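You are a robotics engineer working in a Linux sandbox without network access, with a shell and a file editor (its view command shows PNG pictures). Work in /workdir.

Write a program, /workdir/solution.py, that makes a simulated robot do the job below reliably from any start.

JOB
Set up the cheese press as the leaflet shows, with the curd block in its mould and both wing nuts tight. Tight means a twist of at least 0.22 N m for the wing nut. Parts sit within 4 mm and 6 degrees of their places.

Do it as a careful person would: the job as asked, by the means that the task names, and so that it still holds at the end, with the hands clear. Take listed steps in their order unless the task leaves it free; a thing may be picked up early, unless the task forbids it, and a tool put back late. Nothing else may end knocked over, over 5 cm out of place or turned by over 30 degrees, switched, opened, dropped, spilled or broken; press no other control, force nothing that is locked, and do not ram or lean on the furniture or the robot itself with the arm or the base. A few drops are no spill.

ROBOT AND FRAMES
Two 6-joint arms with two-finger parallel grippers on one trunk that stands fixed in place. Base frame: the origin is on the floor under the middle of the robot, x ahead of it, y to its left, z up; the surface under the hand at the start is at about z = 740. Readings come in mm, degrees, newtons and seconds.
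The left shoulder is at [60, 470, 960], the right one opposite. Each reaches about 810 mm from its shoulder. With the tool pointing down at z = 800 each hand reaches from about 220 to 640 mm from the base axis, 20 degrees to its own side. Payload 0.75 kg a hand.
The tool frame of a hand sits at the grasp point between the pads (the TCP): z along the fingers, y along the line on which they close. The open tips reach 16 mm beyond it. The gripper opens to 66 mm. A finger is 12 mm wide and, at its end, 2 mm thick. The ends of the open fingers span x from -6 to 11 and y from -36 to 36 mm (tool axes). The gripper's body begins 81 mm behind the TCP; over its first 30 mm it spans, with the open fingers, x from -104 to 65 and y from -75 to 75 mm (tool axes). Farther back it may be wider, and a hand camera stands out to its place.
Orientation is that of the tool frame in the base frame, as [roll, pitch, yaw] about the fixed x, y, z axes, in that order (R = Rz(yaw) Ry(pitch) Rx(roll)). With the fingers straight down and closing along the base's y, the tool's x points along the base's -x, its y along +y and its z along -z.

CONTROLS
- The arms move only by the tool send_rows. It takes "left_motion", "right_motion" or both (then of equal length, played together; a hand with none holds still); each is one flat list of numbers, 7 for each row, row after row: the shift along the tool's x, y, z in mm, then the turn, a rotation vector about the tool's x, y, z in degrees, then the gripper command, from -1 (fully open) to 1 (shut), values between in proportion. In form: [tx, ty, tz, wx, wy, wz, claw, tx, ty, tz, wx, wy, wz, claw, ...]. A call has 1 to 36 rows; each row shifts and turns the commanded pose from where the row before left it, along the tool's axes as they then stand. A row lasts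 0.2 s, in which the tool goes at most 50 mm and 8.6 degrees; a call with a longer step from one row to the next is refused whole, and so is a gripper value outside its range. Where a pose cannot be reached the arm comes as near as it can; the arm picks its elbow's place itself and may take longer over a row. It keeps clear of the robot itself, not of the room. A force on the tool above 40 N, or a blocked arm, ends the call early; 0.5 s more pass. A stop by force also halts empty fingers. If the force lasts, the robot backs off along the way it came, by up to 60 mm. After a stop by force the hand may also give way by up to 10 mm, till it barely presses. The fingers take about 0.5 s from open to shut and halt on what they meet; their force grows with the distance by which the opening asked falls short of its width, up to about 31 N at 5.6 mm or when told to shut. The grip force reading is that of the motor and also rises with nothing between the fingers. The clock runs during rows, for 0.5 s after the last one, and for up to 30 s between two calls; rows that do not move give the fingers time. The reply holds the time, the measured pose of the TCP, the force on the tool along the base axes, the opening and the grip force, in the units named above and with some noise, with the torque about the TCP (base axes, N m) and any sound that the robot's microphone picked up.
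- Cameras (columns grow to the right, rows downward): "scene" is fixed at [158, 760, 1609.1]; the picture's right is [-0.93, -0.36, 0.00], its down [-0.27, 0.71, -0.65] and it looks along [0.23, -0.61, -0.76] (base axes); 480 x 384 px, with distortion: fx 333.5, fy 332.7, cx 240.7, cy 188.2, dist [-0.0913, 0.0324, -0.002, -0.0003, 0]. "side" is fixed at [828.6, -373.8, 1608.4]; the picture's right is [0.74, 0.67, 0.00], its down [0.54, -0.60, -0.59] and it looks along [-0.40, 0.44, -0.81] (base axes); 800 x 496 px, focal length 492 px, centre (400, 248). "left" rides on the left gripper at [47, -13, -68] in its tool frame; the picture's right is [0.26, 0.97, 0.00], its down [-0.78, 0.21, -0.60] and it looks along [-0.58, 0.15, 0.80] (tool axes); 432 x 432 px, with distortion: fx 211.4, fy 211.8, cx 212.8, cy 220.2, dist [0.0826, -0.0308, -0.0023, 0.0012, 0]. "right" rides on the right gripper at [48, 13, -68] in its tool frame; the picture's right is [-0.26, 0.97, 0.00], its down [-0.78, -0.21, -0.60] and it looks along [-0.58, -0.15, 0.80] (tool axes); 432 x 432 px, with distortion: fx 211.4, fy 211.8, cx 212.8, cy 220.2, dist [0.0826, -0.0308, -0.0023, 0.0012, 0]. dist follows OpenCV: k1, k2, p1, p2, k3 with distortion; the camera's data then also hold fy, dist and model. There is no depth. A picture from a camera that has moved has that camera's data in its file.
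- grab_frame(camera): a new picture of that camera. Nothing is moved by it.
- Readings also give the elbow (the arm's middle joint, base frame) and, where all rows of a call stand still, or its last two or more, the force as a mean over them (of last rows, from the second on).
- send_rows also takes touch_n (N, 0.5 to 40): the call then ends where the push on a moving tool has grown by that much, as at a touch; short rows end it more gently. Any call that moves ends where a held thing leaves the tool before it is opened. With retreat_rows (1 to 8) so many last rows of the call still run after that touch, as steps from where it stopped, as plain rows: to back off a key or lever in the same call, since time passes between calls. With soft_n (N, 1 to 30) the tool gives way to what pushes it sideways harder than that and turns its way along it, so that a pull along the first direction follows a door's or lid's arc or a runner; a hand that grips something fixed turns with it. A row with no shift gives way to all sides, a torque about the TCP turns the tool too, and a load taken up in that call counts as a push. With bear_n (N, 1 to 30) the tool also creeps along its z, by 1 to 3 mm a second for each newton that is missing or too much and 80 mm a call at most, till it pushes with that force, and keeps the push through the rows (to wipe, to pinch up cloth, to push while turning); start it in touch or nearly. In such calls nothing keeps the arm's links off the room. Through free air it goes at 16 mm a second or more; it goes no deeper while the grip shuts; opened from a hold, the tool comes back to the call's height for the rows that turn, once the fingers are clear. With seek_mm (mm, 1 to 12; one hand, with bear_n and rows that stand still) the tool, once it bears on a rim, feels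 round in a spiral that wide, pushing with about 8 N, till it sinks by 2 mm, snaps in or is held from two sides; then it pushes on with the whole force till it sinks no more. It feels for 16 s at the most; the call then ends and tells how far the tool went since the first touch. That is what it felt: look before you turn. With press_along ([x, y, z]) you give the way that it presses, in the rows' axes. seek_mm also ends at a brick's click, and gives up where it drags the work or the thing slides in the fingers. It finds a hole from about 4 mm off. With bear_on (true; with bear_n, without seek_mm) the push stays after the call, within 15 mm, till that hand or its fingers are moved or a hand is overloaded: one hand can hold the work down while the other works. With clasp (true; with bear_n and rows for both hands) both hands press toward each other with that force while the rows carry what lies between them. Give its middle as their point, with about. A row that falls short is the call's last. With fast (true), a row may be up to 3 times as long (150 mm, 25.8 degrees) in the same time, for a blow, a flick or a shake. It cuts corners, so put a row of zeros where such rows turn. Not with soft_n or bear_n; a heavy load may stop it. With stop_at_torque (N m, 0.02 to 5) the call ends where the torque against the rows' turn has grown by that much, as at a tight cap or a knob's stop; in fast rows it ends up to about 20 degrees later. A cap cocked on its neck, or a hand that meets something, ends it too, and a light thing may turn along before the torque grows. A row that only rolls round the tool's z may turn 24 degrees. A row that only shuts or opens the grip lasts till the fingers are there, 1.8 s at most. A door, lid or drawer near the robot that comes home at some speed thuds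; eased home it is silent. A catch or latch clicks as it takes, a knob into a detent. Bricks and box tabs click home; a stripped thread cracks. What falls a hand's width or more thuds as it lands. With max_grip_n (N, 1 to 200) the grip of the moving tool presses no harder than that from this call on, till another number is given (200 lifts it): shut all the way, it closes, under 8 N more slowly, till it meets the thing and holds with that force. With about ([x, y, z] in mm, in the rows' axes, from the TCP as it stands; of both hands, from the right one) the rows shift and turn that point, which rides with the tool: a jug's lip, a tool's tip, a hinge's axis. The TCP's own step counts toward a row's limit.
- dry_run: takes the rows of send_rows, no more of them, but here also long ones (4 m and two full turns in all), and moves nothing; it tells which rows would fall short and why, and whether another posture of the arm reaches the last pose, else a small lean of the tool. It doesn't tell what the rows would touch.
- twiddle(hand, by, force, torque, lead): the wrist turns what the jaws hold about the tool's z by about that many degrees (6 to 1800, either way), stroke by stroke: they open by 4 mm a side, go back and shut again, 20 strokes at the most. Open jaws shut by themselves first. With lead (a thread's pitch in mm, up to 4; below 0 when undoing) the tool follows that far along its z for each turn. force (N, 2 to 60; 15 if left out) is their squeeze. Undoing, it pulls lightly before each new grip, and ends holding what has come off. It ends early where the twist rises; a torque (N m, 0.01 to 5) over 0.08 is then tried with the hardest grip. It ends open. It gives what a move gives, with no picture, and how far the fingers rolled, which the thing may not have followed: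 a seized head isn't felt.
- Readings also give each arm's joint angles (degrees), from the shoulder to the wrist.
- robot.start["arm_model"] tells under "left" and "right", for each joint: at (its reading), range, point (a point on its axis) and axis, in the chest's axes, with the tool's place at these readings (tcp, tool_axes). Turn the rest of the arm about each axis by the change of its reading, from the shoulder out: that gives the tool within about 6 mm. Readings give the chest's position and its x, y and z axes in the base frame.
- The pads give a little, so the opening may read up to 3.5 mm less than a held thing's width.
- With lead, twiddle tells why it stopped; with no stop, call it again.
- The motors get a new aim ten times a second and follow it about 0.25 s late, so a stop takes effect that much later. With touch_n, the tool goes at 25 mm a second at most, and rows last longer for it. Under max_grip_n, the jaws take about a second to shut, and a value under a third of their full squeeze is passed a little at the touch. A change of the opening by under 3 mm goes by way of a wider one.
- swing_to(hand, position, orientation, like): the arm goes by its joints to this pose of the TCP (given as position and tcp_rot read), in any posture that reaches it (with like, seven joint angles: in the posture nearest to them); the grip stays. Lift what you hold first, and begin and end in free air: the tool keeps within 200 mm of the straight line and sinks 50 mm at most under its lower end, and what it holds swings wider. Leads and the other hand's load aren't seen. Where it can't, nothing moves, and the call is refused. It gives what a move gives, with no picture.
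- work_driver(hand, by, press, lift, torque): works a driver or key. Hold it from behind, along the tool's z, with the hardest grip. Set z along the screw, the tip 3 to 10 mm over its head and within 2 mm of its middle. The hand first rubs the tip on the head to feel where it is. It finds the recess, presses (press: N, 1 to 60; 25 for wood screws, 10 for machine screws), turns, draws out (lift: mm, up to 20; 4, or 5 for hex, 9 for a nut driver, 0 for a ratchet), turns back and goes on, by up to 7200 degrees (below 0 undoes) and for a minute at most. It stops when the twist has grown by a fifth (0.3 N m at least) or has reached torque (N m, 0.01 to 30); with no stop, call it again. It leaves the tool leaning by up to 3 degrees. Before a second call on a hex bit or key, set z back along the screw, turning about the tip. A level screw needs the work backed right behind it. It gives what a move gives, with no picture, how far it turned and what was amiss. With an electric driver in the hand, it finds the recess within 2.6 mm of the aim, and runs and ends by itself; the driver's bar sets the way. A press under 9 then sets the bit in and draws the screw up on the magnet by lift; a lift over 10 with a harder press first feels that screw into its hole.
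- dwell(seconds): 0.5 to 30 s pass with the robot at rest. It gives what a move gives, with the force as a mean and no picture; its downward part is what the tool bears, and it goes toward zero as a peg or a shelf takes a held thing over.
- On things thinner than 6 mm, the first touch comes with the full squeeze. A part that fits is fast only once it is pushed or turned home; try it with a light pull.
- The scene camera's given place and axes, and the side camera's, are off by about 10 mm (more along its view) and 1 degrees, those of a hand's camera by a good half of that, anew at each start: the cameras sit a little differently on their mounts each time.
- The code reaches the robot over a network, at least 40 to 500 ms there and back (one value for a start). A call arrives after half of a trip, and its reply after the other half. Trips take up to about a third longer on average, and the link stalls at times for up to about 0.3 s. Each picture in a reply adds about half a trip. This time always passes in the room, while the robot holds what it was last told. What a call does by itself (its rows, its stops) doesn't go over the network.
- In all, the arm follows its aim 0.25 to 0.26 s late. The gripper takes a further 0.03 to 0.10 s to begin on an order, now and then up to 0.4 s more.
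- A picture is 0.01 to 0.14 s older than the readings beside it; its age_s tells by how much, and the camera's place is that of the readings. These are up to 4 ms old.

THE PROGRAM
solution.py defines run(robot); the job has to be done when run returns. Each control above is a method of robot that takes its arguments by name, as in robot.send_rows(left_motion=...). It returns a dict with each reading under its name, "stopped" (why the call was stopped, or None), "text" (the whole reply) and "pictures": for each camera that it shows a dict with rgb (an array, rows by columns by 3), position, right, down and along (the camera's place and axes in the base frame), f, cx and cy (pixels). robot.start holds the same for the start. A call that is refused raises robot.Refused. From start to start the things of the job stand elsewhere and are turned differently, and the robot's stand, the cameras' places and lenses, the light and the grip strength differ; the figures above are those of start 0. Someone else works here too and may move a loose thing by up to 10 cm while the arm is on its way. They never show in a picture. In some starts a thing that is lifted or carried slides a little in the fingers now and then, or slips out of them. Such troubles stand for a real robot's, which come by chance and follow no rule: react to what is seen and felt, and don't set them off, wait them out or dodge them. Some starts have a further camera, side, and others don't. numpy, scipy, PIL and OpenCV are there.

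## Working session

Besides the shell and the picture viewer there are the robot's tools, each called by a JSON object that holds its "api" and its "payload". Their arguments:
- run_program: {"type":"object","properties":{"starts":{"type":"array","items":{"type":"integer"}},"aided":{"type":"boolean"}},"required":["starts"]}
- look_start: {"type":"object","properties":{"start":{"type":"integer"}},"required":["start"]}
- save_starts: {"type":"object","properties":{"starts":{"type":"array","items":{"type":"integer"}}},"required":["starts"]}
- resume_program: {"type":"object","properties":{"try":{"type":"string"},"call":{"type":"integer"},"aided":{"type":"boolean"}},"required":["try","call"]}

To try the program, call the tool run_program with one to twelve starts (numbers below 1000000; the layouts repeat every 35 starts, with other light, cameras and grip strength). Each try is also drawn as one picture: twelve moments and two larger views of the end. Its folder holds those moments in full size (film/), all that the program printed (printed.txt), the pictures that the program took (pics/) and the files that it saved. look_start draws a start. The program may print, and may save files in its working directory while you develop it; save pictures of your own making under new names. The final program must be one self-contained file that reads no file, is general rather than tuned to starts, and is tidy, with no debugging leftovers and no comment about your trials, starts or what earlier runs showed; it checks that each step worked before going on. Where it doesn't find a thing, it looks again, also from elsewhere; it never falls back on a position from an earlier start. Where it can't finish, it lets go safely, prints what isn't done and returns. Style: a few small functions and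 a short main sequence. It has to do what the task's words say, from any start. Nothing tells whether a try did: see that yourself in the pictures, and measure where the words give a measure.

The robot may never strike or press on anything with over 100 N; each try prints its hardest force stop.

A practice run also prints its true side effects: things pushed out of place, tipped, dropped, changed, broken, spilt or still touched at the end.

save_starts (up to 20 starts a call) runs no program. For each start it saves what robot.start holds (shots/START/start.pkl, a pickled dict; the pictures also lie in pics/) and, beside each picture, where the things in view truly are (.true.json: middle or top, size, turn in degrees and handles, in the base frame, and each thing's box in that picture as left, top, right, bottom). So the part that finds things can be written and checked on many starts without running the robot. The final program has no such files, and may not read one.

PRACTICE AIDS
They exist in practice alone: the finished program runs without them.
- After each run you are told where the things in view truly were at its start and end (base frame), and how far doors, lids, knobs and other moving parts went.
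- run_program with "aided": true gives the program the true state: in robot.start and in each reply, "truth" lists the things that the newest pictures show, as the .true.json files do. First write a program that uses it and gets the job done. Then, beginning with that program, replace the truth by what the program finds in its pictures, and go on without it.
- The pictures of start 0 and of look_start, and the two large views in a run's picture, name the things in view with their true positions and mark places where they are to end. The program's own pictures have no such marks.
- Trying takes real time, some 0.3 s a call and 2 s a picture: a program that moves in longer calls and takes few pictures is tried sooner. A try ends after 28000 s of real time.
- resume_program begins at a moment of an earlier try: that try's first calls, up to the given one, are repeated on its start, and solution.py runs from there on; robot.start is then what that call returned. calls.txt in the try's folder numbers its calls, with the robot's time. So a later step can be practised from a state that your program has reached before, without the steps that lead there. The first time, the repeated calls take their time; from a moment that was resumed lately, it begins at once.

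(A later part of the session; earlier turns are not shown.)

```bash
cd /workdir; cat src/f_plan.py src/g_work.py
```

```text
# ---------------------------------------------------------------- planning

STATION = flat(337, -47, 128)
PLATFORM = Shape([box(60, 1300, 0, 92, 145)], step=40), shift(z=TABLE)
BACK, PULL = shift(z=-50), 75
LEANS = (-40, -30, -20, -10, 0, 10, 15, 20, 30, 40, 45, 50)
Fit = namedtuple("Fit", "width height offset seat entry drop", defaults=[0])
FITS = {"grid": Fit(58, 11, 28, 35, 57, 10), "mould": Fit(58, 36, 28, 47, 57), "curd": Fit(46, 36, 20, 47, 97, 26),
        "block": Fit(22, 29, 14, 87, 97), "bar": Fit(36, 11, 0, 127, ROD_TOP),
        "sleeve": Fit(22, 12, 0, 145, ROD_TOP), "nut": Fit(18, 11, 0, 165, ROD_TOP, 3)}
Carry = namedtuple("Carry", "cost arm source approach hold width opening goal", defaults=[None] * 7)
Tow = namedtuple("Tow", "cost arm tools track")


def symmetries(kind):
    return [turn("z", yaw) for yaw in range(0, 360, 30 if kind == "sleeve" else 180)]


@lru_cache(None)
def holds(kind):
    """Ways to hold a part, the plainest first: the cost, the width, and in the part's frame the tool before and after it shuts.

    Meeting a part askew lends the arm more reach. The pads straighten a tall part; a nut can also be had by its wings."""
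    fit, ways = FITS[kind], []
    grips = [(0, fit.width, np.eye(4), np.eye(4))]
    grips += [(5, fit.width, turn("x", angle), np.eye(4)) for angle in (10, -10) if fit.height > 20]
    if kind == "nut":
        grips += [(4, fit.width, *[turn("z", angle)] * 2) for angle in (25, -25)] + [(6, 46, *[shift(z=7) @ turn("z", 90)] * 2)]
        grips += [(7, 4, shift(-18, 0, 6) @ turn("z", angle), shift(-18, 0, 6)) for angle in (0, 30, -30)]
    for offset, lean, (cost, width, before, after) in product({*np.linspace(-fit.offset, fit.offset, 9)}, LEANS, grips):
        place, tool = shift(offset, 0, fit.height), downward(lean) @ shift(-3, 0, -8)
        ways.append((cost + (lean / 25) ** 2 + (offset / 25) ** 2, width, place @ before @ tool, place @ after @ tool))
    return sorted(ways, key=lambda way: way[0])


def tip_height(tool, opening=0):
    return apply(tool, np.vstack(fingers(opening)))[:, 2].min()


def strain(arm, tools, opening, others):
    """The cost of having the hand at these poses: it grows near joint limits and obstacles, and is infinite beyond them."""
    slack = min(map(arm.slack, tools))
    if slack < 1.5 or apply(tools[0], hand(opening).corners)[:, 2].min() < TABLE - 2:
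        return math.inf
    room = min(gap(hand(opening), tool, others + [PLATFORM]) for tool in tools)
    return math.inf if room < 2.5 else max(10 - slack, 0) ** 2 / 25 + max(12 - room, 0) ** 2 / 25


def pickups(arms, part, others):
    """The ways in which a hand can take the part, roughly the best first."""
    for (cost, width, approach, hold), yaw, arm in product(holds(part.kind), symmetries(part.kind), arms):
        tool = part.pose @ yaw @ approach
        if arm.slack(tool) > 1.5:
            extra, opening = min((strain(arm, [tool, tool @ BACK], opening, others) + penalty, opening)
                                 for opening, penalty in {min(width + 12, OPEN): 1, min(width + 26, OPEN): 0}.items())
            if extra < math.inf and gap(hand(opening), tool, [(part.shape, part.pose)]) > 1:
                yield Carry(cost + extra, arm, part.pose @ yaw, approach, hold, width, opening)


def seat_on(base, kind, side):
    """Where a part belongs: in the middle of the base, or on the rod to the robot's left (side 1) or right (-1)."""
    return base @ shift((kind in ("sleeve", "nut")) * side * ROD * np.sign(base[1, 0]), 0, FITS[kind].seat)


def seating(arm, kind, hold, seat, others):
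    """The cost of setting a part on its seat in this hold, and the way round in which it is least."""
    fit, options = FITS[kind], [(math.inf, None)]
    if kind != "nut" or hold[2, 2] < -0.999:
        for goal in [seat @ yaw for yaw in symmetries("sleeve" if kind == "nut" else kind)]:
            tools = [shift(z=z) @ goal @ hold for z in (max(fit.drop, 5), fit.entry - fit.seat + 40)]
            cost = abs(arm.solve(tools[0])[5] + 130 * (kind == "nut")) / 150
            if cost < min(option[0] for option in options):
                options.append((cost + strain(arm, tools, loosened(kind), others), goal))
    return min(options, key=lambda option: option[0])


def plan_seating(arms, part, seat, others):
    """The best way to carry a part straight to its seat, or None."""
    best = Carry(math.inf)
    for pickup in pickups(arms, part, others):
        if pickup.cost > best.cost + 2:
            break
        cost, goal = seating(pickup.arm, part.kind, pickup.hold, seat, others)
        if pickup.cost + cost < best.cost and pickup.width == FITS[part.kind].width:
            best = pickup._replace(cost=pickup.cost + cost, goal=goal)
    return best if best.arm else None


def plan_taker(arms, part, base, side):
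    """The arm that had best seat a part, and its hold."""
    seat, ways = seat_on(base, part.kind, side), []
    for arm, (cost, *_, hold) in product(arms, holds(part.kind)):
        cost += norm(arm.shoulder[:2] - part.spot) / 25
        if cost < min((way.cost for way in ways), default=math.inf):
            ways.append(Carry(cost + seating(arm, part.kind, hold, seat, [(SHAPES["base"], base)])[0], arm, hold=hold))
    return min(ways, key=lambda way: way.cost)


def loosened(kind):
    return min(FITS[kind].width + 10, OPEN)


def plan_shift(arms, part, taker, others, taboo):
    """The best way to take a part to a free place that suits its taker, or None."""
    ways = sorted(islice(pickups(arms, part, others), 16), key=lambda way: way.cost)[:8]
    return plan_landing(ways, part, taker, others, taboo) if ways else None


def plan_landing(ways, part, taker, others, taboo):
    goals, shoulder = [], taker.arm.shoulder[:2]
    for x, y, yaw in product(range(240, 601, 30), range(-520, 581, 30), (0, 45, -45, 90)):
        goal = flat(x, y, heading((x, y) - shoulder) + yaw)
        goals.append((max(abs(norm((x, y) - shoulder) - 400) - 80, 0) / 25 + norm((x, y) - part.spot) / 150 + abs(yaw) / 90, goal))
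    best = Carry(math.inf)
    for price, goal in sorted(goals, key=lambda pair: pair[0]):
        if price + ways[0].cost > best.cost:
            break
        places = [goal @ yaw for yaw in symmetries(part.kind)]
        options = [(way, place) for way in ways for place in places if way.arm.slack(place @ way.hold) > 5]
        if not options or (room := gap(part.shape, goal, others + taboo + [PLATFORM])) < 20:
            continue
        price += max(50 - room, 0) / 10 + min(strain(taker.arm, [max((place @ taker.hold for place in places), key=taker.arm.slack)], 50, others), 15)
        for way, place in options:
            cost = price + way.cost + abs(way.arm.solve(place @ way.hold)[5]) / 200
            if cost < best.cost:
                cost += strain(way.arm, [shift(z=z) @ place @ way.hold for z in (0, 50)], way.opening, others)
                best = min(best, way._replace(cost=cost, goal=place), key=lambda way: way.cost)
    return best if best.arm else None


def plan_pull(arms, part, others):
    """The arm, and the poses between which its shut fingertips draw a far part nearer, from behind it or else from on top."""
    pulls = []
    for arm, along, beyond, lean in product(arms, (0, 0.4, -0.4, 0.8, -0.8), (22, 10, -8), range(20, 51, 5)):
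        spot = apply(part.pose, (along * part.shape.corners[:, 0].max(), 0, 0))[:2]
        ray = flat(*spot, arm.bearing(spot))
        edge = (part.shape.distances(apply(inv(part.pose) @ ray, np.outer(range(130), (1, 0, 0)) + (0, 0, 6))) < 0).sum()
        start, end = [ray @ shift(edge + beyond - PULL * k, 0, 3) @ downward(lean - 12 * k) @ shift(-9, 0, -15) for k in (0, 1)]
        if arm.slack(start) > 1.5:
            drawn = shift(*-PULL * ray[:3, 0]) @ part.pose
            cost = strain(arm, [start, shift(z=60) @ start, end], 0, others) + 3 * abs(along) + lean / 15 + 3 * (beyond < 0) - beyond / 15
            pulls.append((cost + max(5 - gap(part.shape, drawn, others), 0) / 3, arm, start, end))
    return min((pull for pull in pulls if pull[0] < math.inf), key=lambda pull: pull[0], default=None)


def rods(pose):
    return apply(pose, [(ROD, 0, 0), (-ROD, 0, 0)])[:, :2]


def plan_tow(arms, front, rear, goal, swing):
    """Pulls the rod at `front` to the goal, straight or swinging round the other rod, which trails behind."""
    a, b = complex(*front - rear), complex(*goal - rear)
    spots = [rear + (z.real, z.imag) for z in (a * (b / a) ** k if swing else a + (b - a) * k for k in np.linspace(0, 1, 13))]
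    track = []
    for spot in spots:
        rear = spot + (rear - spot) * 2 * ROD / norm(rear - spot)
        track.append(flat(*(spot + rear) / 2, heading(spot - rear)))
    for lean, arm in product((25, 30, 35, 40, 45), arms):
        tools = [flat(*spot, arm.bearing(spot), TABLE + 110) @ downward(lean) @ shift(-3) for spot in spots]
        if min(min(arm.slack(tool), arm.slack(shift(z=85) @ tool)) for tool in tools) > 8:
            return Tow(lean / 10 + norm(goal - front) / 100, arm, tools, track)
    return Tow(50, None, None, track)


def plan_tows(arms, base, others):
    """The one or two pulls that bring the base to the station with the least in their way."""
    plans = []
    for (front, rear), (near, far) in product(permutations(rods(base.pose)), permutations(rods(STATION))):
        tows = [plan_tow(arms, front, rear, near, norm(rear - far) < 30)]
        held, trailed = rods(tows[0].track[-1])
        if norm(trailed - far) > 12:
            tows.append(plan_tow(arms, trailed, held, far, True))
        track = [(base.shape, pose) for tow in tows for pose in tow.track[2::2]]
        blocking = [part for part in others if gap(part.shape, part.pose, track) < 18]
        cost = sum(tow.cost for tow in tows) + sum(3 if part.kind in FITS else 30 for part in blocking)
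        cost += 30 * (min(apply(pose, base.shape.corners)[:, 0].min() for _, pose in track) < 185)
        if tows[0].arm and norm(front - near) > 8:
            plans.append((cost, tows[0], track, [part for part in blocking if part.kind in FITS]))
    if not plans:
        raise Stuck("the base is out of reach")
    return min(plans, key=lambda plan: plan[0])[1:]

# ---------------------------------------------------------------- the work

LOOKOUTS = ((290, 450, 15, 0), (300, 220, 0, -10), (280, 40, -10, 0), (420, 60, -45, 10), (460, 200, 0, 0), (480, 400, -15, -10))
LATTICE = [np.array((x, y * side)) for side in (-1, 1) for y in (90, 270, 450) for x in (660, 490, 320)]
COUNTS = {kind: 1 + (kind in ("sleeve", "nut")) for kind in COLOURS}
NEAR, HELD = (6, 6, 0.7, 0.7, 0.7, 5), (3, 0.4, 3, 0.7, 5, 0.7)
STANDING, SEATED, THREADED = (3, 3, 2, 0.5, 0.5, 1.5), (3, 3, 3, 2, 2, 2), (2, 2, 2, 0.3, 0.3, 40)
PITCH, TIGHT, FORK, PAD, IDLE = 1.25, 0.36, 26, 3.5, 52


class Bench:
    def __init__(self, robot):
        self.robot, self.parts = robot, []
        self.arms = [Arm(robot, side) for side in ("left", "right")]
        self.busy = self.arms[0]

    def use(self, arm):
        if arm is not self.busy:
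            self.busy.park()
        self.busy = arm
        return arm

    def nearer(self, spot):
        return min(self.arms, key=lambda arm: norm(arm.shoulder[:2] - spot))

    def loose(self, *kinds):
        return [part for part in self.parts if part.kind in kinds and part.seat is None]

    @property
    def base(self):
        return self.loose("base")[0]

    def is_stationed(self, tolerance):
        return min(norm(ends - rods(STATION), axis=1).max() for ends in permutations(rods(self.base.pose))) < tolerance

    def place(self, part, pose):
        """Notes where a part is; what is seated goes with the base."""
        part.pose = min((pose @ yaw for yaw in symmetries(part.kind)), key=lambda pose: norm(pose - part.pose))
        for other in self.parts:
            if other.seat is not None:
                other.pose = self.base.pose @ other.seat

    # ------------------------------------------------------------ looking

    def peer(self, spot, swing=0):
        """A picture of a spot on the table, from cruising height."""
        arm = self.use(self.nearer(spot))
        bearing, distance = arm.bearing(spot), norm(spot - arm.shoulder[:2])
        radius = np.clip(distance - 90, 260, 520)
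        lean = np.clip((distance - radius - 90) / 6, -25, 15)
        arm.travel(arm.above(flat(*arm.shoulder[:2], bearing - swing / 4) @ shift(radius) @ turn("z", swing) @ downward(lean)))
        return arm.look()

    def refit(self, view, part, spread=NEAR):
        """Corrects a part's pose by a picture. False if it does not show where it should."""
        spread = np.maximum(spread, {"curd": (0, 0, 4, 6, 6, 0), "nut": (0, 0, 0, 0, 0, 20)}.get(part.kind, 0))
        found = search(view, part.kind, part.pose, spread, solids(self.parts, part))
        if found.quality < 0.22 or found.share < 0.08:
            return False
        self.place(part, found.pose)
        return True

    def confirm(self, arm, part):
        """A close look before the hand goes down. A part that does not show from here is sought from above, and then trusted."""
        planned, part.doubtful = part.spot, True
        seen = self.refit(arm.look(), part) or norm(planned - part.missed) < 5
        if not seen or norm(part.spot - planned) > 12:
            part.missed = planned
            raise Mishap(f"the {part.kind} is not where it was")

    def relocate(self, part):
        """Looks for a part where it was believed to be, then round about, then all over the table."""
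        views = [self.peer(part.spot)]
        if self.refit(views[0], part, LEVEL):
            return
        known = [other for other in self.parts if other is not part and (other.seat is None or part.kind != "base")]
        for spot, swing in [(part.spot, 40), (part.spot, -40)] + [(spot, swing) for swing in (0, 35) for spot in LATTICE]:
            views.append(self.peer(spot, swing))
            for found in find(views[-2:], part.kind, known):
                return self.place(part, found.pose)
        raise Stuck(f"the {part.kind} cannot be found")

    def inspect(self, arm, part):
        """Measures how the part lies in the hand, where it may have slid or swung, and returns the picture."""
        view, believed, spin = arm.look(), arm.pose @ inv(part.hold), 20 * (part.kind == "nut")
        pads, slides = arm.pose @ shift(3, 0, 8), np.arange(-3, part.shape.corners[:, 2].max() / 2.5 + 3, 3)
        starts = [shift(z=-slide) @ pads @ turn("y", swing) @ inv(pads) @ believed @ turn("z", yaw)
                  for slide, swing, yaw in product(slides, (0, 7, -7, 15, -15), {0, spin, -spin})]
        found = max((view.fit(part.shape, start, np.add(HELD, (0, 0, 0, 0, 0, spin / 2))) for start in starts),
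                    key=lambda found: found.quality + view.agreement(part.kind, found.pose) / 2
                    - norm(untwist(inv(believed) @ found.pose)[:5]) / 200)
        part.pose, part.hold = found.pose, inv(found.pose) @ arm.pose
< truncated lines 276-322 >
...goal, 25))

    def let_go(self, arm, part):
        part.pose, part.hold, arm.least_width = arm.pose @ inv(part.hold), None, -math.inf
        arm.ease()
        arm.grip(min(arm.width + 11, OPEN), max_grip_n=200)
        arm.lift(55)

    def put_down(self, arm, part, goal):
        self.carry(arm, part, shift(z=30) @ goal @ part.hold)
        arm.sink(shift(z=-3) @ goal @ part.hold)
        self.let_go(arm, part)
        part.pose = flat(*part.spot, heading(part.pose[:, 0]))
        part.doubtful = not self.refit(arm.look(), part)

    def recover(self):
        """After a mishap: sets down what the hand still holds, and looks for whatever may have moved."""
        arm = self.busy
        for part in self.parts:
            if part.hold is not None and arm.least_width > -math.inf:
                arm.lift(40)
                held = Carry(0, arm, hold=shift(z=max(-tip_height(part.hold), 0)) @ part.hold, opening=loosened(part.kind))
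                way = plan_landing([held], part, held, solids(self.parts, part), [])
                if not way:
                    raise Stuck(f"there is no room for the {part.kind}")
                self.put_down(arm, part, way.goal)
            elif part.hold is not None:
                fallen = arm.pose @ inv(part.hold)
                part.pose, part.hold = flat(*fallen[:2, 3], heading(fallen[:, 0])), None
                arm.grip(OPEN, max_grip_n=200)
        for part in self.parts:
            if part.doubtful:
                self.relocate(part)
                part.doubtful = False

    def insert(self, arm, part, seat):
        """Lowers the held part to its seat on the base. Where it does not go in, tries again a little to the side."""
        fit = FITS[part.kind]
        rise = fit.entry - fit.seat

        def tool(z, aside=(0, 0)):
            pose = shift(*aside, z) @ self.base.pose @ seat @ part.hold
            if arm.slack(pose) < -3:
                raise Mishap(f"the {part.kind} cannot reach its seat in this grip")
            return pose

        self.carry(arm, part, tool(rise + 40))
        self.base.doubtful, seen = True, self.refit(self.inspect(arm, part), self.base, STANDING)
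        for attempt in range(6):
            aside = apply(turn("z", 137 * attempt), (0.7 * attempt ** 0.5, 0, 0))[:2]
            arm.follow([tool(rise + 16)])
            if not (seen := self.refit(self.inspect(arm, part), self.base, STANDING) or seen):
                raise Mishap("the base is not where it was")
            arm.settle(tool(rise + 4, aside))
            home = tool(rise + 9 - tip_height(part.hold) if part.kind == "curd" else fit.drop - 1, aside)
            if self.start_thread(arm, part, home) if part.kind == "nut" else arm.wriggle(home):
                self.base.doubtful = False
                return
            arm.move(arm.above(arm.pose, tool(rise + 16)[2, 3]), 6, free=False)
        raise Mishap(f"the {part.kind} does not go in")

    def is_seated(self, view, part, seat):
        self.refit(view, self.base, STANDING)
        goal = self.base.pose @ seat
        found = sight(view, part.kind, goal, SEATED, solids(self.parts, part))
        return found.quality > 0.25 and norm((found.pose - goal)[:2, 3]) < 5

    def start_thread(self, arm, nut, home):
        """Sets the nut on the rod's end and turns it under light pressure. True if it then holds against a pull."""
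        arm.sink(home)
        start, nut.turned, nut.bears = upright(arm.pose @ inv(nut.hold)), 165 - arm.joints[5], False
        arm.follow([start @ turn("z", 1400 * k) @ shift(2.2 * math.sin(math.pi * min(1.5 * k, 1)), 0, -4 - k)
                    @ turn("z", -(1400 + nut.turned) * k) @ nut.hold for k in np.linspace(0, 1, 45)[1:]], free=False)
        level = arm.pose
        for pull in range(2, 17, 2):
            arm.move(shift(z=pull) @ level, free=False)
            rise = arm.pose[2, 3] - level[2, 3]
            if rise > 6 or arm.force[2] < -7 and rise < pull - 2:
                break
        held = rise < 6 or arm.force[2] < -9
        if held:
            arm.move(shift(z=-1) @ level, free=False)
        return held

    def straddle(self, arm, nut, offset=0.0):
        """Sets the half-open fingers to both sides of the hub, between the wings, with a stroke of the wrist ahead."""
        def stance():
            pose = flat(*nut.spot, heading(nut.pose[:, 0]), self.base.pose[2, 3] + ROD_TOP + 9)
            return min((pose @ yaw @ downward() @ shift(-offset) for yaw in symmetries("nut")), key=lambda tool: abs(arm.solve(tool)[5] + 80))

        self.use(arm).grip(OPEN)
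        if norm((stance() - arm.pose)[:3, 3]) > 10:
            arm.travel(shift(z=35) @ stance())
            self.sight_nut(arm.look(), nut)
            arm.settle(stance(), 1)
        arm.roll(arm.solve(stance())[5] - arm.goal[5], pace=22)
        if offset:
            arm.follow([stance()], free=False)
        arm.grip(FORK)
        if arm.width > FORK + 3:
            arm.grip(OPEN)
            arm.lift(35)
            raise Mishap("the fingers have met the nut's wings")

    def sight_nut(self, view, nut):
        found = search(view, "nut", nut.pose, THREADED, solids(self.parts, nut))
        if found.quality < 0.18:
            nut.seat, nut.doubtful = None, True
            raise Mishap("the nut is not on its rod")
        nut.pose = upright(found.pose)
        nut.seat = inv(self.base.pose) @ nut.pose

    def advance(self, nut, angle):
        """Notes how far the nut went with a stroke of that angle, the first part of which is idle."""
        angle = max(angle - IDLE, 0)
        nut.pose = nut.pose @ shift(z=-PITCH * angle / 360) @ turn("z", -angle)
        nut.seat, nut.turned = inv(self.base.pose) @ nut.pose, nut.turned + angle

    def tow(self, tow):
        """Pinches a rod and draws the base along."""
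        arm, base = self.use(tow.arm), self.base
        arm.opening = 40
        arm.travel(shift(z=85) @ tow.tools[0])
        self.confirm(arm, base)
        slip = min(rods(base.pose) - rods(tow.track[0])[0], key=norm)
        tools = [shift(*slip * k) @ tool for k, tool in zip(np.linspace(1, 0, len(tow.tools)), tow.tools)]
        arm.settle(tools[0], 1.5)
        arm.grip(0)
        lead = np.zeros(3)
        for tool in tools[1:] + tools[-1:] * 2:
            if not 4 < arm.width < 11 or arm.slack(shift(*lead) @ tool) < 0 or not arm.follow([shift(*lead) @ tool], free=False):
                break
            lead += 0.6 * (tool[:3, 3] - arm.pose[:3, 3])
            lead *= min(1, 70 / (norm(lead) + 1e-9))
        arm.ease()
        self.place(base, tow.track[np.argmin([norm(tool[:3, 3] - arm.pose[:3, 3]) for tool in tools])])
        arm.grip(40)
        arm.lift(85)

    def draw_near(self, part):
        """Hooks a far part with the shut fingers and slides it toward the arm."""
        plan = plan_pull(self.arms, part, solids(self.parts, part))
        if not plan:
            raise Stuck(f"the {part.kind} is out of reach")
        _, arm, start, end = plan
        self.use(arm).opening = OPEN
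        arm.travel(arm.above(start, start[2, 3] + 100))
        self.confirm(arm, part)
        arm.grip(0)
        arm.move(shift(z=30) @ start)
        level = shift(z=max(arm.sink(start) - 4, 0))
        arm.follow(line(level @ start, level @ end, 8), free=False)
        part.pose = shift(*(end - start)[:2, 3] * 0.6) @ part.pose
        arm.lift(50)
        arm.grip(OPEN)

    def move_aside(self, part, side=1, taboo=()):
        """Sets a part down in a free place from where it can be seated. False if no hand can take it."""
        taker = plan_taker(self.arms, part, self.base.pose if self.is_stationed(25) else STATION, side)
        way = plan_shift(self.arms, part, taker, solids(self.parts, part), [(SHAPES["base"], STATION), *taboo])
        if way:
            self.pick(part, way)
            self.put_down(way.arm, part, way.goal)
        return bool(way)

    def make_accessible(self, part, side):
        """Moves the part to a handier place, or a neighbour out of the way of the fingers, or draws the part nearer."""
        neighbours = [other for other in self.loose(*FITS) if other is not part and gap(part.shape, part.pose, solids([other])) < 45]
        crowded = next(pickups(self.arms, part, solids(set(self.parts) - {part, *neighbours})), None)
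        if not (self.move_aside(part, side) or crowded and any(map(self.move_aside, neighbours))):
            self.draw_near(part)

    # ------------------------------------------------------------ steps, each true once it is done

    def survey(self):
        """Finds the parts, and with their help the arms' joint offsets."""
        views = []
        self.arms[1].park()
        for arm, (x, y, yaw, lean) in product(self.arms, LOOKOUTS):
            self.use(arm).travel(flat(x, y * arm.sign, yaw * arm.sign, CRUISE + 5) @ downward(lean))
            views.append(arm.look())
        for kinds, spread in ((("leaflet", "base", "bar", "mould", "board", "grid", "block"), ROUGH), (COUNTS, LEVEL)):
            self.parts = []
            for kind in kinds:
                self.parts += find(views, kind, self.parts, COUNTS[kind], spread)
            calibrate(self.arms, self.parts)
            for view in views:
                view.pose = view.arm.true_pose(view.joints) @ view.arm.mount
        for kind in ("base", "bar", "mould", "block", "curd", "sleeve", "nut"):
            while len(self.loose(kind)) < COUNTS[kind]:
                self.parts.append(Part(kind, flat(560, 300 if kind in ("mould", "curd") else -300, 0)))
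                self.relocate(self.parts[-1])
        return True

    def uncover_grid(self):
        """Takes the curd off the grid, where it may lie and even hide it."""
        curd = self.loose("curd")[0]
        if not self.loose("grid"):
            self.parts.append(Part("grid", flat(*curd.spot, heading(curd.pose[:, 0]))))
        grid = self.loose("grid")[0]
        if gap(curd.shape, curd.pose, solids([grid])) > 4:
            return True
        if not self.move_aside(curd):
            self.draw_near(curd)
        grid.doubtful = True

    def fetch_base(self):
        """Brings the base to where the hands can stand upright over both rods."""
        if self.is_stationed(13):
            return True
        tow, track, blocking = plan_tows(self.arms, self.base, [part for part in self.parts if part is not self.base and part.seat is None])
        if not any(self.move_aside(part, taboo=track) for part in blocking):
            self.tow(tow)
            for part in blocking:
                part.doubtful = True

    def seated(self, kind, side=0):
        return next((part for part in self.parts if part.kind == kind and part.seat is not None
                     and side * (part.spot - self.base.spot)[1] >= 0), None)

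    def install(self, kind, side=0):
        if self.seated(kind, side):
            return True
        if not self.is_stationed(25) and not self.fetch_base():
            return False
        seat = seat_on(self.base.pose, kind, side)
        ways = [(plan_seating(self.arms, part, seat, solids(self.parts, part)), part) for part in self.loose(kind)]
        way, part = min(ways, key=lambda pair: (pair[1].pose[2, 3] < TABLE + 25, pair[0].cost if pair[0] else 100 + norm(pair[1].spot - seat[:2, 3])))
        if not way:
            return self.make_accessible(part, side)
        arm, seat = way.arm, inv(self.base.pose) @ way.goal
        self.pick(part, way)
        self.insert(arm, part, seat)
        if kind == "nut":
            seat, part.arm = inv(self.base.pose) @ upright(arm.pose @ inv(part.hold)), arm
        self.let_go(arm, part)
        if kind == "nut" or self.is_seated(arm.look(), part, seat):
            part.seat, part.pose, part.doubtful = seat, self.base.pose @ seat, False

    def run_down(self, side, angle=math.inf):
        """Spins a nut on by its wings until it has made that angle or begins to bear."""
        if not self.install("nut", side):
            return False
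        nut = self.seated("nut", side)
        while nut.turned < angle and not nut.bears:
            if nut.turned > 3600:
                nut.seat, nut.doubtful = None, True
                raise Mishap("the nut turns without going down")
            self.straddle(nut.arm, nut)
            self.advance(nut, nut.arm.roll(165 - nut.arm.joints[5], pace=16 if nut.turned < 1600 else 5, stop_at_torque=0.13))
            nut.bears = bool(nut.arm.stopped) and nut.turned > 1400
        nut.arm.grip(OPEN)
        return True

    def tighten(self, side):
        """Pushes both wings round in small steps until the twist is well above the mark."""
        if not self.run_down(side):
            return False
        nut = self.seated("nut", side)
        arm = nut.arm
        self.straddle(arm, nut, PAD)
        start, wrist, angle = arm.true_pose(arm.goal) @ shift(PAD), arm.joints[5], 25
        while arm.joints[5] < 160 and arm.torque[2] < TIGHT:
            angle += 3 if arm.torque[2] > 0.13 else 5
            arm.follow([start @ turn("z", angle) @ shift(-PAD)], free=False)
        tight = arm.torque[2] >= TIGHT and angle > IDLE - 25
        self.advance(nut, arm.joints[5] - wrist)
        arm.roll(-15)
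        arm.grip(OPEN)
        arm.lift(40)
        return tight

    def persist(self, step, *arguments):
        for _ in range(16):
            try:
                self.recover()
                if step(*arguments):
                    return
            except Mishap as mishap:
                print(f"Trying again: {mishap}.")
        raise Stuck("it went wrong too often")

    def withdraw(self):
        """Sets down what is held and takes the hands clear."""
        for part in self.parts:
            part.doubtful = False
        for action in (self.recover, lambda: self.busy.grip(OPEN, max_grip_n=200), self.busy.park):
            with suppress(Exception):
                action()


def run(robot):
    bench = Bench(robot)
    steps = [("find the parts", bench.survey), ("uncover the grid", bench.uncover_grid), ("place the base", bench.fetch_base)]
    steps += [(f"fit the {kind}", bench.install, kind) for kind in ("grid", "mould", "curd", "block", "bar")]
    steps += [("fit the right sleeve", bench.install, "sleeve", -1), ("fit the left sleeve", bench.install, "sleeve", 1),
              ("screw on the right nut", bench.run_down, -1, 1900), ("screw on the left nut", bench.run_down, 1),
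              ("tighten the right nut", bench.tighten, -1), ("tighten the left nut", bench.tighten, 1),
              ("check the right nut", bench.tighten, -1), ("check the left nut", bench.tighten, 1)]
    try:
        while steps:
            bench.persist(*steps[0][1:])
            steps.pop(0)
        print("The press is set up.")
    except Exception as reason:
        print(f"Gave up: {reason}. Not done: {', '.join(step[0] for step in steps)}.")
    finally:
        bench.withdraw()
```

```bash
cd /workdir; sed -n 85,145p src/g_work.py; cat dev/x_common.py; cat dev/vm.py; cat dev/build.sh dev/mm.sh dev/ed.py
```

```text
        """Measures how the part lies in the hand, where it may have slid or swung, and returns the picture."""
        view, believed, spin = arm.look(), arm.pose @ inv(part.hold), 20 * (part.kind == "nut")
        pads, slides = arm.pose @ shift(3, 0, 8), np.arange(-3, part.shape.corners[:, 2].max() / 2.5 + 3, 3)
        starts = [shift(z=-slide) @ pads @ turn("y", swing) @ inv(pads) @ believed @ turn("z", yaw)
                  for slide, swing, yaw in product(slides, (0, 7, -7, 15, -15), {0, spin, -spin})]
        found = max((view.fit(part.shape, start, np.add(HELD, (0, 0, 0, 0, 0, spin / 2))) for start in starts),
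                    key=lambda found: found.quality + view.agreement(part.kind, found.pose) / 2
                    - norm(untwist(inv(believed) @ found.pose)[:5]) / 200)
        part.pose, part.hold = found.pose, inv(found.pose) @ arm.pose
        if found.quality < 0.3 or norm(untwist(inv(believed) @ found.pose)[3:5]) > 12:
            raise Mishap(f"the {part.kind} has shifted in the fingers")
        return view

    # ------------------------------------------------------------ handling

    def pick(self, part, way):
        """Takes a part as planned, after a close look."""
        arm, part.pose = self.use(way.arm), way.source
        arm.opening = way.opening
        arm.travel(way.source @ way.approach @ BACK)
        self.confirm(arm, part)
        tool = part.pose @ way.approach
        if arm.slack(tool) < 0:
            part.doubtful = False
            raise Mishap(f"the {part.kind} is too far for this grip")
        arm.move(tool @ shift(z=-27))
        arm.trim(tool @ shift(z=-27), 1.5)
        arm.move(tool @ shift(z=-8), 6)
        if arm.sink(tool) > 4.5:
            raise Mishap(f"the fingers do not get round the {part.kind}")
        arm.ease()
        if abs(arm.force[2]) < 5:
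            arm.trim(tool, 2)
        hold = way.hold @ shift(*(inv(tool) @ arm.pose)[:3, 3] * (1, 0, 1))
        arm.grip(0, max_grip_n=12 if part.kind == "curd" else 200)
        width = min(way.width, FITS[part.kind].width)
        if not max(width - 3.5, 1.5) < arm.width < way.width + 3:
            arm.grip(way.opening)
            raise Mishap(f"the {part.kind} was not caught")
        part.hold, arm.least_width = hold, max(width - 5, 1.5)
        arm.lift(30, 12)

    def carry(self, arm, part, goal):
        """Takes the tool to the goal low over the table, and higher where something is in the way."""
        others = solids(self.parts, part) + [PLATFORM]

        def clear(tool):
            pose = tool @ inv(part.hold)
            return (apply(pose, part.shape.corners)[:, 2].min() > TABLE + 25 and gap(hand(loosened(part.kind)), tool, others) > 16
                    and min(gap(part.shape, shift(z=-slide) @ pose, others) for slide in (0, 22)) > 16)

        change = arm.solve(goal) - arm.joints
        path = [arm.true_pose(arm.joints + k * change) for k in np.linspace(0, 1, 2 + int(max(abs(change) / (3, 5, 5, 8, 8, 8))))]
        heights = [next((z for z in np.arange(tool[2, 3], CRUISE, 12) if clear(arm.above(tool, z))), CRUISE) for tool in path]
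        path = [arm.above(tool, max(heights[max(i - 1, 0):i + 3])) for i, tool in enumerate(path)]
        arm.follow(line(arm.pose, path[0], 25) + path[1:] + line(path[-1], goal, 25))

    def let_go(self, arm, part):
        part.pose, part.hold, arm.least_width = arm.pose @ inv(part.hold), None, -math.inf
        arm.ease()
        arm.grip(min(arm.width + 11, OPEN), max_grip_n=200)

# ---- dev helpers
import sys,pickle,os,time,functools,traceback
np.set_printoptions(suppress=True,linewidth=200,precision=1)
def desc(T): return '(%.0f,%.0f,%.0f|%.0f t%.0f)'%(*T[:3,3],heading(T[:,0]),np.degrees(np.arccos(min(1,abs(T[2,2])))))
def vec(v): return '['+' '.join('%.1f'%x for x in v)+']'
_log=open('trace.txt','w',buffering=1); _d=[0]; _calls=[0]; _pics=[]
def log(*a): print('%4d'%_calls[0],' '*_d[0],*a,file=_log)
def fmt(x):
    if isinstance(x,Part): return x.kind+desc(x.pose)
    if isinstance(x,Arm): return x.side[0].upper()
    if isinstance(x,Carry): return f'{x.arm.side[0].upper()}{np.degrees(np.arccos(min(1,-x.hold[2,2]))):.0f} c{x.cost:.1f} ->'+desc(x.goal)
    if isinstance(x,Tow): return f'{x.arm.side[0].upper()} c{x.cost:.1f} ->'+desc(x.track[-1])
    if isinstance(x,np.ndarray): return desc(x) if x.shape==(4,4) else vec(x)
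    if isinstance(x,(View,list,tuple,dict)): return ''
    return getattr(x,'__name__',None) or str(x)
def traced(cls,name,quiet=False):
    f=getattr(cls,name)
    @functools.wraps(f)
    def g(self,*a,**k):
        if name=='persist': save(self,'state_%d.pkl'%_calls[0])
        log(name,*[fmt(x) for x in a if not quiet]); _d[0]+=1
        try: r=f(self,*a,**k)
        except Exception as e:
            if not hasattr(e,'seen'): e.seen=1; log('!!',type(e).__name__,str(e)[:150],'' if isinstance(e,(Mishap,Stuck)) else traceback.format_exc())
            raise
        finally: _d[0]-=1
        if r is False: log(name,'FAILED')
        if name=='relocate': log(' at',fmt(a[0]))
        if name=='survey': log(*[fmt(p) for p in self.parts],*[vec(a.offset) for a in self.arms])
        return r
    setattr(cls,name,g)
for n in ('persist','survey','relocate','pick','tow','draw_near','withdraw','stand_up'):
    if hasattr(Bench,n): traced(Bench,n)
for n in ('put_down','insert','start_thread','straddle','tighten'): traced(Bench,n,True)
def _wrap(cls,name,after):
    f=getattr(cls,name)
    def g(self,*a,**k):
        r=f(self,*a,**k); after(self,r,*a,**k); return r
    setattr(cls,name,g)
def _read(self,r,reply):
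    if reply is not self.robot.start: _calls[0]+=1
    self.reply=reply
    if 'sound' in reply and reply['sound'] or 'icrophone' in reply['text']: log('SOUND',reply.get('sound'),reply['text'][-200:])
    if reply['stopped']: log('STOP',self.side,reply['stopped'][:110])
_wrap(Arm,'read',_read)
def _look(self,v): _calls[0]+=1; v.n=_calls[0]; v.items=[]; _pics.append(v)
_wrap(Arm,'look',_look)
def spy(name,label):
    f=getattr(Bench,name)
    def g(self,view,part,*a,**k):
        p=part.pose; q=[]; global sight; s0=sight
        def s1(*a,**k): r=s0(*a,**k); q.append((a[1],r)); return r
        sight=s1
        try: r=f(self,view,part,*a,**k)
        finally:
            sight=s0; b=max((s for k,s in q if k==part.kind),key=lambda s:s.quality)
            if name=='is_seated': p=self.base.pose@a[0]
            log(label,part.kind,vec(untwist(inv(p)@b.pose)),'q%.2f sh%.2f'%(b.quality,b.share)); view.items.append((part.kind,b.pose))
        if r is False: log('MISS')
        return r
    setattr(Bench,name,g)
spy('refit','see'); spy('is_seated','CHECK'); spy('sight_nut','NUT')
_inspect=Bench.inspect
def inspect(self,arm,part):
    h=part.hold; q=[]; f0=View.fit
    def f1(*a,**k): r=f0(*a,**k); q.append(r); return r
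    View.fit=f1
    try: return _inspect(self,arm,part)
    finally:
        View.fit=f0; log('held',vec(untwist(h@inv(part.hold))),'w',arm.width,'q%.2f'%max([s.quality for s in q if s.pose is part.pose]+[0])); _pics[-1].items.append((part.kind,part.pose))
Bench.inspect=inspect
def F(a): return vec(a.reply[a.side+'_wrist_force'])
def _trim(self,r,pose,tolerance):
    if tolerance<.55 or norm((self.pose-pose)[:2,3])>tolerance: log('trimmed',vec(self.pose[:3,3]-pose[:3,3]))
_wrap(Arm,'trim',_trim)
_wrap(Arm,'sink',lambda self,r,pose: log('sunk',vec(self.pose[:3,3]-pose[:3,3]),'F',F(self)))
def st(a): return 'j6 %.1f '%a.joints[5]+vec(a.pose[:3,3])+' F'+F(a)+' M%.2f lag %.1f w%.1f'%(a.torque[2],(a.aim-a.joints)[5],a.width)
_wrap(Bench,'advance',lambda self,r,nut,*b,**k: log('roll %.0f'%nut.turned,st(nut.arm)))
def _fol(self,r,poses,free=True,**k):
    f=sys._getframe(2).f_code.co_name; g=sys._getframe(3).f_code.co_name
    if f in('tighten','wriggle','start_thread') or g=='start_thread' and f=='move': log(' ',f[:5],st(self))
_wrap(Arm,'follow',_fol)
def dump():
    pickle.dump([dict(n=v.n,rgb=v.rgb,f=v.focal[0],fy=v.focal[1],cx=v.centre[0],cy=v.centre[1],dist=v.dist,pose=v.pose,blind=v.blind>.1,items=v.items,side=v.arm.side,joints=v.joints) for v in _pics if hasattr(v,'rgb')],open('views.pkl','wb'))
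def save(b,name):
    pickle.dump(([{k:v for k,v in vars(a).items() if k not in('robot','reply')} for a in b.arms],[{k:(b.arms.index(v) if k=='arm' else v) for k,v in vars(p).items() if k not in('shape','sightings')} for p in b.parts],b.arms.index(b.busy)),open(name,'wb'))
def restore(robot,name):
    A,P,i=pickle.load(open(name,'rb')); b=Bench.__new__(Bench); b.robot=robot; b.arms=[]; b.parts=[]
    for d in A: a=Arm.__new__(Arm); vars(a).update(d); a.robot=robot; a.read(robot.start); b.arms.append(a)
    for d in P:
        q=Part(d['kind'],d['pose']); vars(q).update(d); b.parts.append(q)
        if 'arm' in d: q.arm=b.arms[d['arm']]
    b.busy=b.arms[i]; return b
_run=run
def run(robot):
    try: _run(robot)
    finally: log('cpu %.0f'%time.process_time()); dump()
# vm.py run:n run:n ... [-z] [-m] : overlays (and masks) of traced pictures from several runs -> view/a.png
import sys; sys.path.insert(0,'dev')
from dv import *
ims=[]; opt=[a for a in sys.argv[1:] if a[0]=='-']; cache={}
for a in sys.argv[1:]:
    if a[0]=='-': continue
    r,n=a.split(':')
    if r not in cache: cache[r]={d['n']:d for d in pickle.load(open(f'runs/{r.split("_")[0]}_start{r.split("_")[1]}/views.pkl','rb'))}
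    for k in n.split(','):
        d=cache[r][int(k)]; v=View(d); v.pose=d['pose']; v.blind=d['blind'].astype(np.float32)
        if '-m' in opt:
            m=v.mask(d['items'][0][0])>0; v.rgb=v.rgb.copy(); v.rgb[m]=(v.rgb[m]*.5+(0,0,127)).astype(np.uint8)
        ims.append(draw(v,[(SHAPES[k],p,(0,255,0) if i==0 else (255,0,255)) for i,(k,p) in enumerate(d['items']) if '-n' not in opt],size=320 if '-s' in opt else 432,zoom='-z' in opt,label=a.split(':')[0]+':'+k,blind=False))
mosaic(ims,min(len(ims),4 if len(ims)!=6 else 3))
#!/bin/bash
# build.sh [extra files...] -> solution.py
cd /workdir; cat src/a_geometry.py src/b_shapes.py src/c_view.py src/d_arm.py src/e_scene.py src/f_plan.py src/g_work.py "$@" > solution.py; python3 -c "import ast;ast.parse(open('solution.py').read())"
#!/bin/bash
# mm.sh starts... : mock on two cores, compact output
cd /workdir; a=(); b=(); i=0; for s in "$@"; do if ((i++%2)); then b+=($s); else a+=($s); fi; done
timeout 570 python3 dev/mock1.py ${a[@]} > /tmp/m0.txt 2>&1 & : > /tmp/m1.txt; [ -n "$b" ] && timeout 570 python3 dev/mock1.py ${b[@]} > /tmp/m1.txt 2>&1; wait
cat /tmp/m0.txt /tmp/m1.txt | uniq | sed 's/The press is set up./ok/; s/Not done.*//; s/Trying again/T/' | paste -sd' ' | sed 's/} /}\n/g; s/\.0//g' | tr -s ' ' | sort -n | cut -c1-170
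def sub(p,*pairs):
    p=p if '/' in p else '/workdir/src/'+p.replace('.py','')+'.py'; s=open(p).read()
    for a,b in zip(pairs[::2],pairs[1::2]):
        assert a in s,(p,a); s=s.replace(a,b)
    open(p,'w').write(s)
def func(p,name,new):
    """replace a whole function/method (by name) with new text"""
    import re
    p=p if '/' in p else '/workdir/src/'+p.replace('.py','')+'.py'; s=open(p).read()
    m=re.search(r'^( *)(?:@[^\n]*\n *)*def '+name+r'\(',s,re.M); assert m,name
    d=s.index('def '+name+'(',m.start()); ind=len(m.group(1))
    e=re.compile(r'\n+(?= {0,%d}\S)'%ind).search(s,d); end=e.start() if e else len(s.rstrip('\n'))
    open(p,'w').write(s[:m.start()]+new.strip('\n')+s[end:])
```

```bash
cd /workdir; ls runs | tail -30; ls runs/023_start2 | head -30; head -c 6000 runs/023_start2/trace.txt
```

```text
010_start0
011_start0
012_start0
013_start0
014_start0
015_start0
015_start4
016_start0
017_start0
018_start0
019_start0
020_start0
021_start0
021_start13
021_start18
021_start20
021_start26
021_start32
021_start4
021_start7
022_start32
022_start6
022_start8
022_start9
023_start1
023_start10
023_start11
023_start2
023_start3
023_start5
calls.txt
film
film.png
pics
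printed.txt
solution.py
state_0.pkl
state_180.pkl
state_217.pkl
state_30.pkl
state_660.pkl
state_688.pkl
trace.txt
views.pkl
   0  persist survey
   0   survey
  26    relocate sleeve(560,-300,740|0 t0)
  28     see sleeve [0.8 -0.5 0.0 -0.0 0.0 0.0] q0.00 sh1.00
  28     MISS
  30     at sleeve(639,-335,739|6 t0)
  30   leaflet(786,-73,743|-80 t2) base(485,21,740|90 t0) bar(345,-180,740|24 t0) board(474,370,740|0 t0) mould(445,251,740|102 t0) curd(339,208,739|138 t3) grid(557,246,740|109 t0) block(360,-336,740|167 t0) nut(520,-263,740|67 t0) nut(613,54,740|9 t0) sleeve(335,-69,740|4 t0) sleeve(639,-335,739|6 t0) [0.3 -0.2 0.2 -0.6 -0.9 -2.4] [-0.1 -0.2 -0.1 1.1 -1.8 -1.1]
  30  persist uncover_grid
  30  persist fetch_base
  30   pick bar(345,-180,740|24 t0) R0 c1.9 ->(390,-460,740|2 t0)
  32    see bar [1.7 0.5 0.6 -0.0 0.6 0.0] q0.97 sh0.69
  36    sunk [-0.3 -1.5 0.7] F [-1.1 0.4 0.7]
  38   put_down
  48    sunk [-0.8 1.3 0.8] F [-8.5 -0.2 25.9]
  52    see bar [-2.4 0.5 0.9 -0.2 0.7 -0.0] q0.74 sh0.69
  52   pick sleeve(335,-69,740|4 t0) R0 c1.3 ->(270,-220,740|50 t0)
  54    see sleeve [1.2 0.8 0.1 -0.1 -0.2 -0.3] q0.48 sh1.00
  59    sunk [0.6 0.1 -0.7] F [0.0 0.0 1.3]
  61   put_down
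  71    sunk [0.8 0.3 1.6] F [-3.3 -3.6 19.3]
  75    see sleeve [1.1 -1.4 -0.1 -0.2 -0.1 1.0] q0.51 sh1.00
  75   tow R c3.6 ->(429,-37,740|-115 t0)
  77    see base [0.2 1.0 1.2 0.6 0.6 0.1] q0.43 sh0.69
  80    sunk [1.1 -1.5 0.7] F [0.3 0.1 2.9]
  99   relocate base(429,-37,740|65 t0)
 101    see base [1.4 -0.8 0.7 -0.2 0.5 1.4] q0.57 sh0.81
 101    at base(430,-36,741|66 t1)
 101   tow L c4.3 ->(338,-46,740|129 t0)
 104    see base [2.2 1.6 -0.4 0.5 -0.9 0.1] q0.60 sh0.53
 107    sunk [0.1 -0.2 0.2] F [1.1 -0.2 1.8]
 125   relocate base(338,-46,740|129 t0)
 128    see base [0.9 23.0 0.7 -0.1 0.7 -9.0] q0.43 sh0.70
 128    at base(320,-60,741|120 t1)
 128   tow R c2.8 ->(333,-50,740|-49 t0)
 130    see base [1.6 0.2 0.1 0.1 -0.5 0.2] q0.29 sh0.46
 133    sunk [0.8 -0.1 0.5] F [0.5 0.2 1.3]
 151   relocate base(333,-50,740|131 t0)
 153    see base [-7.0 5.2 1.0 -0.1 0.4 -4.1] q0.43 sh0.65
 153    at base(334,-59,741|127 t0)
 153   tow L c2.6 ->(333,-50,740|124 t0)
 156    see base [1.3 -0.8 -2.7 -0.3 -0.6 -0.4] q0.64 sh0.85
 159    sunk [0.4 -0.5 1.0] F [0.4 -0.9 2.4]
 177   relocate base(333,-52,740|125 t0)
 180    see base [-0.0 1.2 0.9 0.1 0.5 0.0] q0.50 sh0.62
 180    at base(332,-52,741|125 t1)
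 180  persist install grid
 180   pick grid(557,246,740|109 t0) L20 c1.7 ->(332,-52,776|-55 t1)
 183    see grid [0.7 -0.9 -0.4 -0.5 0.3 -0.4] q0.90 sh0.79
 190    sunk [2.4 0.8 0.9] F [-2.3 1.2 1.2]
 195   insert
 197    held [-0.8 0.3 -0.5 0.2 0.3 0.4] w 57.2 q0.76
 197    see base [-2.1 -1.6 -2.9 -0.3 -0.4 -0.2] q0.55 sh0.10
 199    held [-0.0 0.0 0.0 -0.0 0.0 0.0] w 57.2 q0.74
 199    see base [1.0 0.1 0.2 0.0 -0.1 -0.2] q0.27 sh0.17
 203    sunk [2.1 2.0 0.1] F [-1.7 0.1 1.8]
 208    trimmed [-0.5 -0.2 -3.2]
 213    sunk [-0.1 -1.1 1.4] F [-8.2 13.3 15.6]
 217   see base [2.0 -0.2 0.1 -0.0 -0.3 -0.1] q0.46 sh0.44
 217   CHECK grid [-4.3 -1.4 7.6 2.0 -4.3 2.3] q0.39 sh0.60
 217  persist install mould
 217   pick mould(445,251,740|102 t0) L0 c0.1 ->(333,-51,785|-56 t0)
 219    see mould [0.5 0.4 0.3 -0.8 -0.1 -0.2] q0.70 sh1.00
 225    sunk [-0.3 2.1 0.9] F [-0.2 0.5 1.5]
 228   insert
 230    held [1.2 0.1 -0.1 -0.1 -0.7 -0.3] w 56.9 q0.68
 230    see base [0.1 0.2 -0.2 -0.2 -0.0 0.6] q0.28 sh0.35
 232    held [-0.0 0.1 -0.0 0.1 0.0 -0.0] w 56.9 q0.59
 232    see base [-0.1 -0.8 0.7 -0.2 0.3 0.1] q0.23 sh0.30
 235    sunk [2.2 1.3 -2.1] F [3.0 -5.7 5.3]
 242    trimmed [1.4 0.9 -2.8]
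 244    sunk [1.1 0.3 8.5] F [1.4 0.3 14.0]
 245      wrigg j6 -6.0 [329.3 -49.4 838.4] F[3.2 -4.2 6.7] M0.02 lag 0.2 w56.9
 247    sunk [-0.1 -2.2 8.5] F [-1.0 1.3 17.0]
 248      wrigg j6 -6.0 [329.8 -50.0 838.2] F[3.6 -4.0 5.5] M-0.01 lag 0.2 w56.9
 250    sunk [-0.5 -1.4 7.9] F [-1.7 5.0 13.1]
 251      wrigg j6 -6.3 [329.9 -49.6 838.1] F[0.2 2.4 5.1] M0.04 lag 0.6 w56.9
 253    sunk [-0.5 -0.9 7.8] F [-2.0 4.1 13.0]
 254      wrigg j6 -6.0 [329.5 -49.7 838.0] F[1.8 -2.5 5.3] M0.03 lag 0.2 w56.9
 256    sunk [-0.1 -2.0 8.1] F [0.9 -2.2 14.7]
 257      wrigg j6 -6.3 [329.6 -49.5 838.0] F[-0.1 3.1 2.4] M-0.01 lag 0.5 w56.9
 259    sunk [-0.5 -1.4 7.7] F [2.2 -0.4 15.6]
 262    held [6.7 -0.4 3.2 -0.7 -12.1 0.1] w 56.9 q0.58
 262    !! Mishap the mould has shifted in the fingers 
 263   put_down
 272    sunk [-0.9 -0.3 2.4] F [-3.3 3.3 10.5]
 276    see mould [-0.7 -0.6 -0.3 0.2 0.1 0.4] q0.60 sh1.00
 276   relocate base(333,-50,739|125 t1)
 279    see base [-0.9 2.4 2.0 0.8 0.6 -0.2] q0.39 sh0.60
 279    at base(332,-53,741|125 t1)
 279   pick mould(448,110,740|-42 t0) L0 c0.2 ->(331,-52,788|-55 t1)
 282    see mould [7.8 -13.8 0.9 -3.7 -1.9 -1.5] q0.07 sh1.00
 282    MISS
 282    !! Mishap the mould is not where it was 
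 282   relocate mould(448,110,740|-42 t0)
 284    see mould [-0.5 0.3 -0.0 0.0 -0.0 0.8] q0.00 sh1.00
 284    MISS
 286    at mould(526,164,742|-44 t0)
 286   pick mould(526,164,742|-44 t0) L0 c0.2 ->(331,-52,788|-55 t1)
 288    see mould [-0.4 0.2 -1.1 0.2 0.2 0.4] q0.66 sh1.00
 294    sunk [0.5 2.4 -1.4] F [-1.5 0.1 1.9]
 299   insert
 301    held [0.6 0.1 -0.5 -0.1 -0.2 -0.1] w 56.9 q0.64
 301    see base [0.5 -2.1 -1.6 -0.5 -0.4 0.1] q0.39 sh0.34
 303    held [0.0 0.1 -0.0 0.1 -0.0 0.0] w 56.9 q0.57
 303    see base [0.4 -0.4 -0.4 -0.2 -0.0 0.1] q0.21 sh0.27
 303    MISS
 307    sunk [2.6 0.2 0.6] F [-2.9 5.4 6.0]
 314    trimmed [0.7 -0.1 -4.2]
 316    sunk [0.8 -1.1 7.6] F [1.3 -0.7 14.1]
 317      wrigg j6 -5.3 [328.9 -49.4 832.9] F[1.2 -0.3 4.8] M-0.01 lag 0.3 w56.9
 319    sunk [-0.7 -1.5 7.5] F [0.3 2.0 13.5]
 320      wrigg j6 -5.4 [329.5 -50.0 833.0] F[1.8 -1.9 6.2] M0.00 lag 0.4 w56.9
 322    sunk [0.0 -1.9 7.6] F [2.2 -0.3 15.6]
 323      wrigg j6 -5.1 [328.9 -49.3 832.7] F[-1.7 5.3 0.3] M-0.03 lag 0.0 w56.9
 325    sunk [-0.8 -1.7 7.0] F [-0.7 5.7 12.3]
 326      wrigg j6 -5.4 [329.1 -49.4 832.3] F[1.9 -2.9 5.7] M-0.01 lag 0.3 w56.9
 328    sunk [-0.7 -1.4 6.8] F [1.5 0.0 15.7]
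 329      wrigg j6 -5.5 [329.
```

```bash
cd /workdir; grep -n -A14 "install grid" runs/023_start5/trace.txt; for s in 1 3 11; do grep -A13 "install grid" runs/023_start$s/trace.txt | grep -v "see\|held"; done; python3 dev/vm.py 023_2:197,199,217,230
```

```text
48: 201  persist install grid
49- 201   pick grid(523,241,740|78 t0) L20 c1.8 ->(341,-43,777|-51 t0)
50- 204    see grid [3.1 1.3 -0.2 -0.4 -0.4 0.1] q0.87 sh1.00
51- 211    sunk [-1.1 -1.2 0.5] F [0.7 -0.2 1.9]
52- 213   insert
53- 215    held [-1.1 0.3 0.2 -0.2 -0.2 0.9] w 57.2 q0.74
54- 215    see base [-1.6 -0.9 -2.1 0.2 0.1 -0.0] q0.64 sh0.11
55- 217    held [0.0 0.0 -0.0 0.0 0.0 -0.0] w 57.2 q0.73
56- 217    see base [-3.5 -0.2 0.1 0.1 0.0 -0.0] q0.51 sh0.19
57- 218    sunk [-1.4 3.4 0.7] F [-1.8 2.6 1.1]
58- 225    trimmed [-0.3 -1.2 0.3]
59- 228    sunk [2.6 -3.9 6.6] F [-2.8 3.8 8.1]
60- 229      wrigg j6 -13.3 [356.3 -61.8 810.0] F[-1.1 3.8 5.0] M0.06 lag 0.4 w56.9
61- 231    sunk [4.0 -4.7 5.7] F [-2.1 3.6 7.9]
62- 232      wrigg j6 -13.3 [356.4 -61.1 808.8] F[-2.2 5.5 2.8] M0.05 lag 0.3 w56.9
 182  persist install grid
 182   pick grid(606,258,740|88 t0) L20 c1.8 ->(337,-48,775|-55 t0)
 195    sunk [1.9 -0.7 0.8] F [-3.7 2.0 4.6]
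 202   insert
 209    sunk [0.4 2.2 -0.1] F [-0.7 1.0 1.0]
 216    trimmed [-0.4 -0.4 -0.7]
 220    sunk [0.5 -1.0 0.1] F [-0.3 -0.5 1.9]
 224   CHECK grid [1.1 -1.3 -1.6 -1.1 0.2 -0.1] q0.95 sh0.65
 231  persist install grid
 231   pick grid(304,229,739|0 t1) L20 c1.8 ->(337,-44,776|-52 t0)
 239    sunk [-0.4 2.5 0.9] F [-0.1 1.5 3.4]
 247    trimmed [0.1 2.6 0.4]
 249   insert
 254    sunk [0.6 2.4 0.5] F [0.7 -1.1 1.5]
 261    trimmed [0.1 0.5 -3.4]
 264    sunk [0.6 -0.1 0.1] F [-0.1 -0.3 1.4]
 140  persist install grid
 140   pick grid(532,171,740|121 t0) L20 c1.8 ->(337,-43,775|-52 t0)
 149    sunk [1.9 -0.3 0.7] F [-7.0 4.6 5.6]
 152   insert
 157    sunk [2.9 3.9 0.9] F [-1.3 1.4 1.0]
 160    trimmed [-0.3 -0.2 -1.4]
 163    sunk [0.7 -0.8 -0.2] F [0.5 1.1 1.0]
 166   CHECK grid [0.0 -1.1 -1.7 -1.1 -0.1 -0.2] q0.94 sh0.71
```

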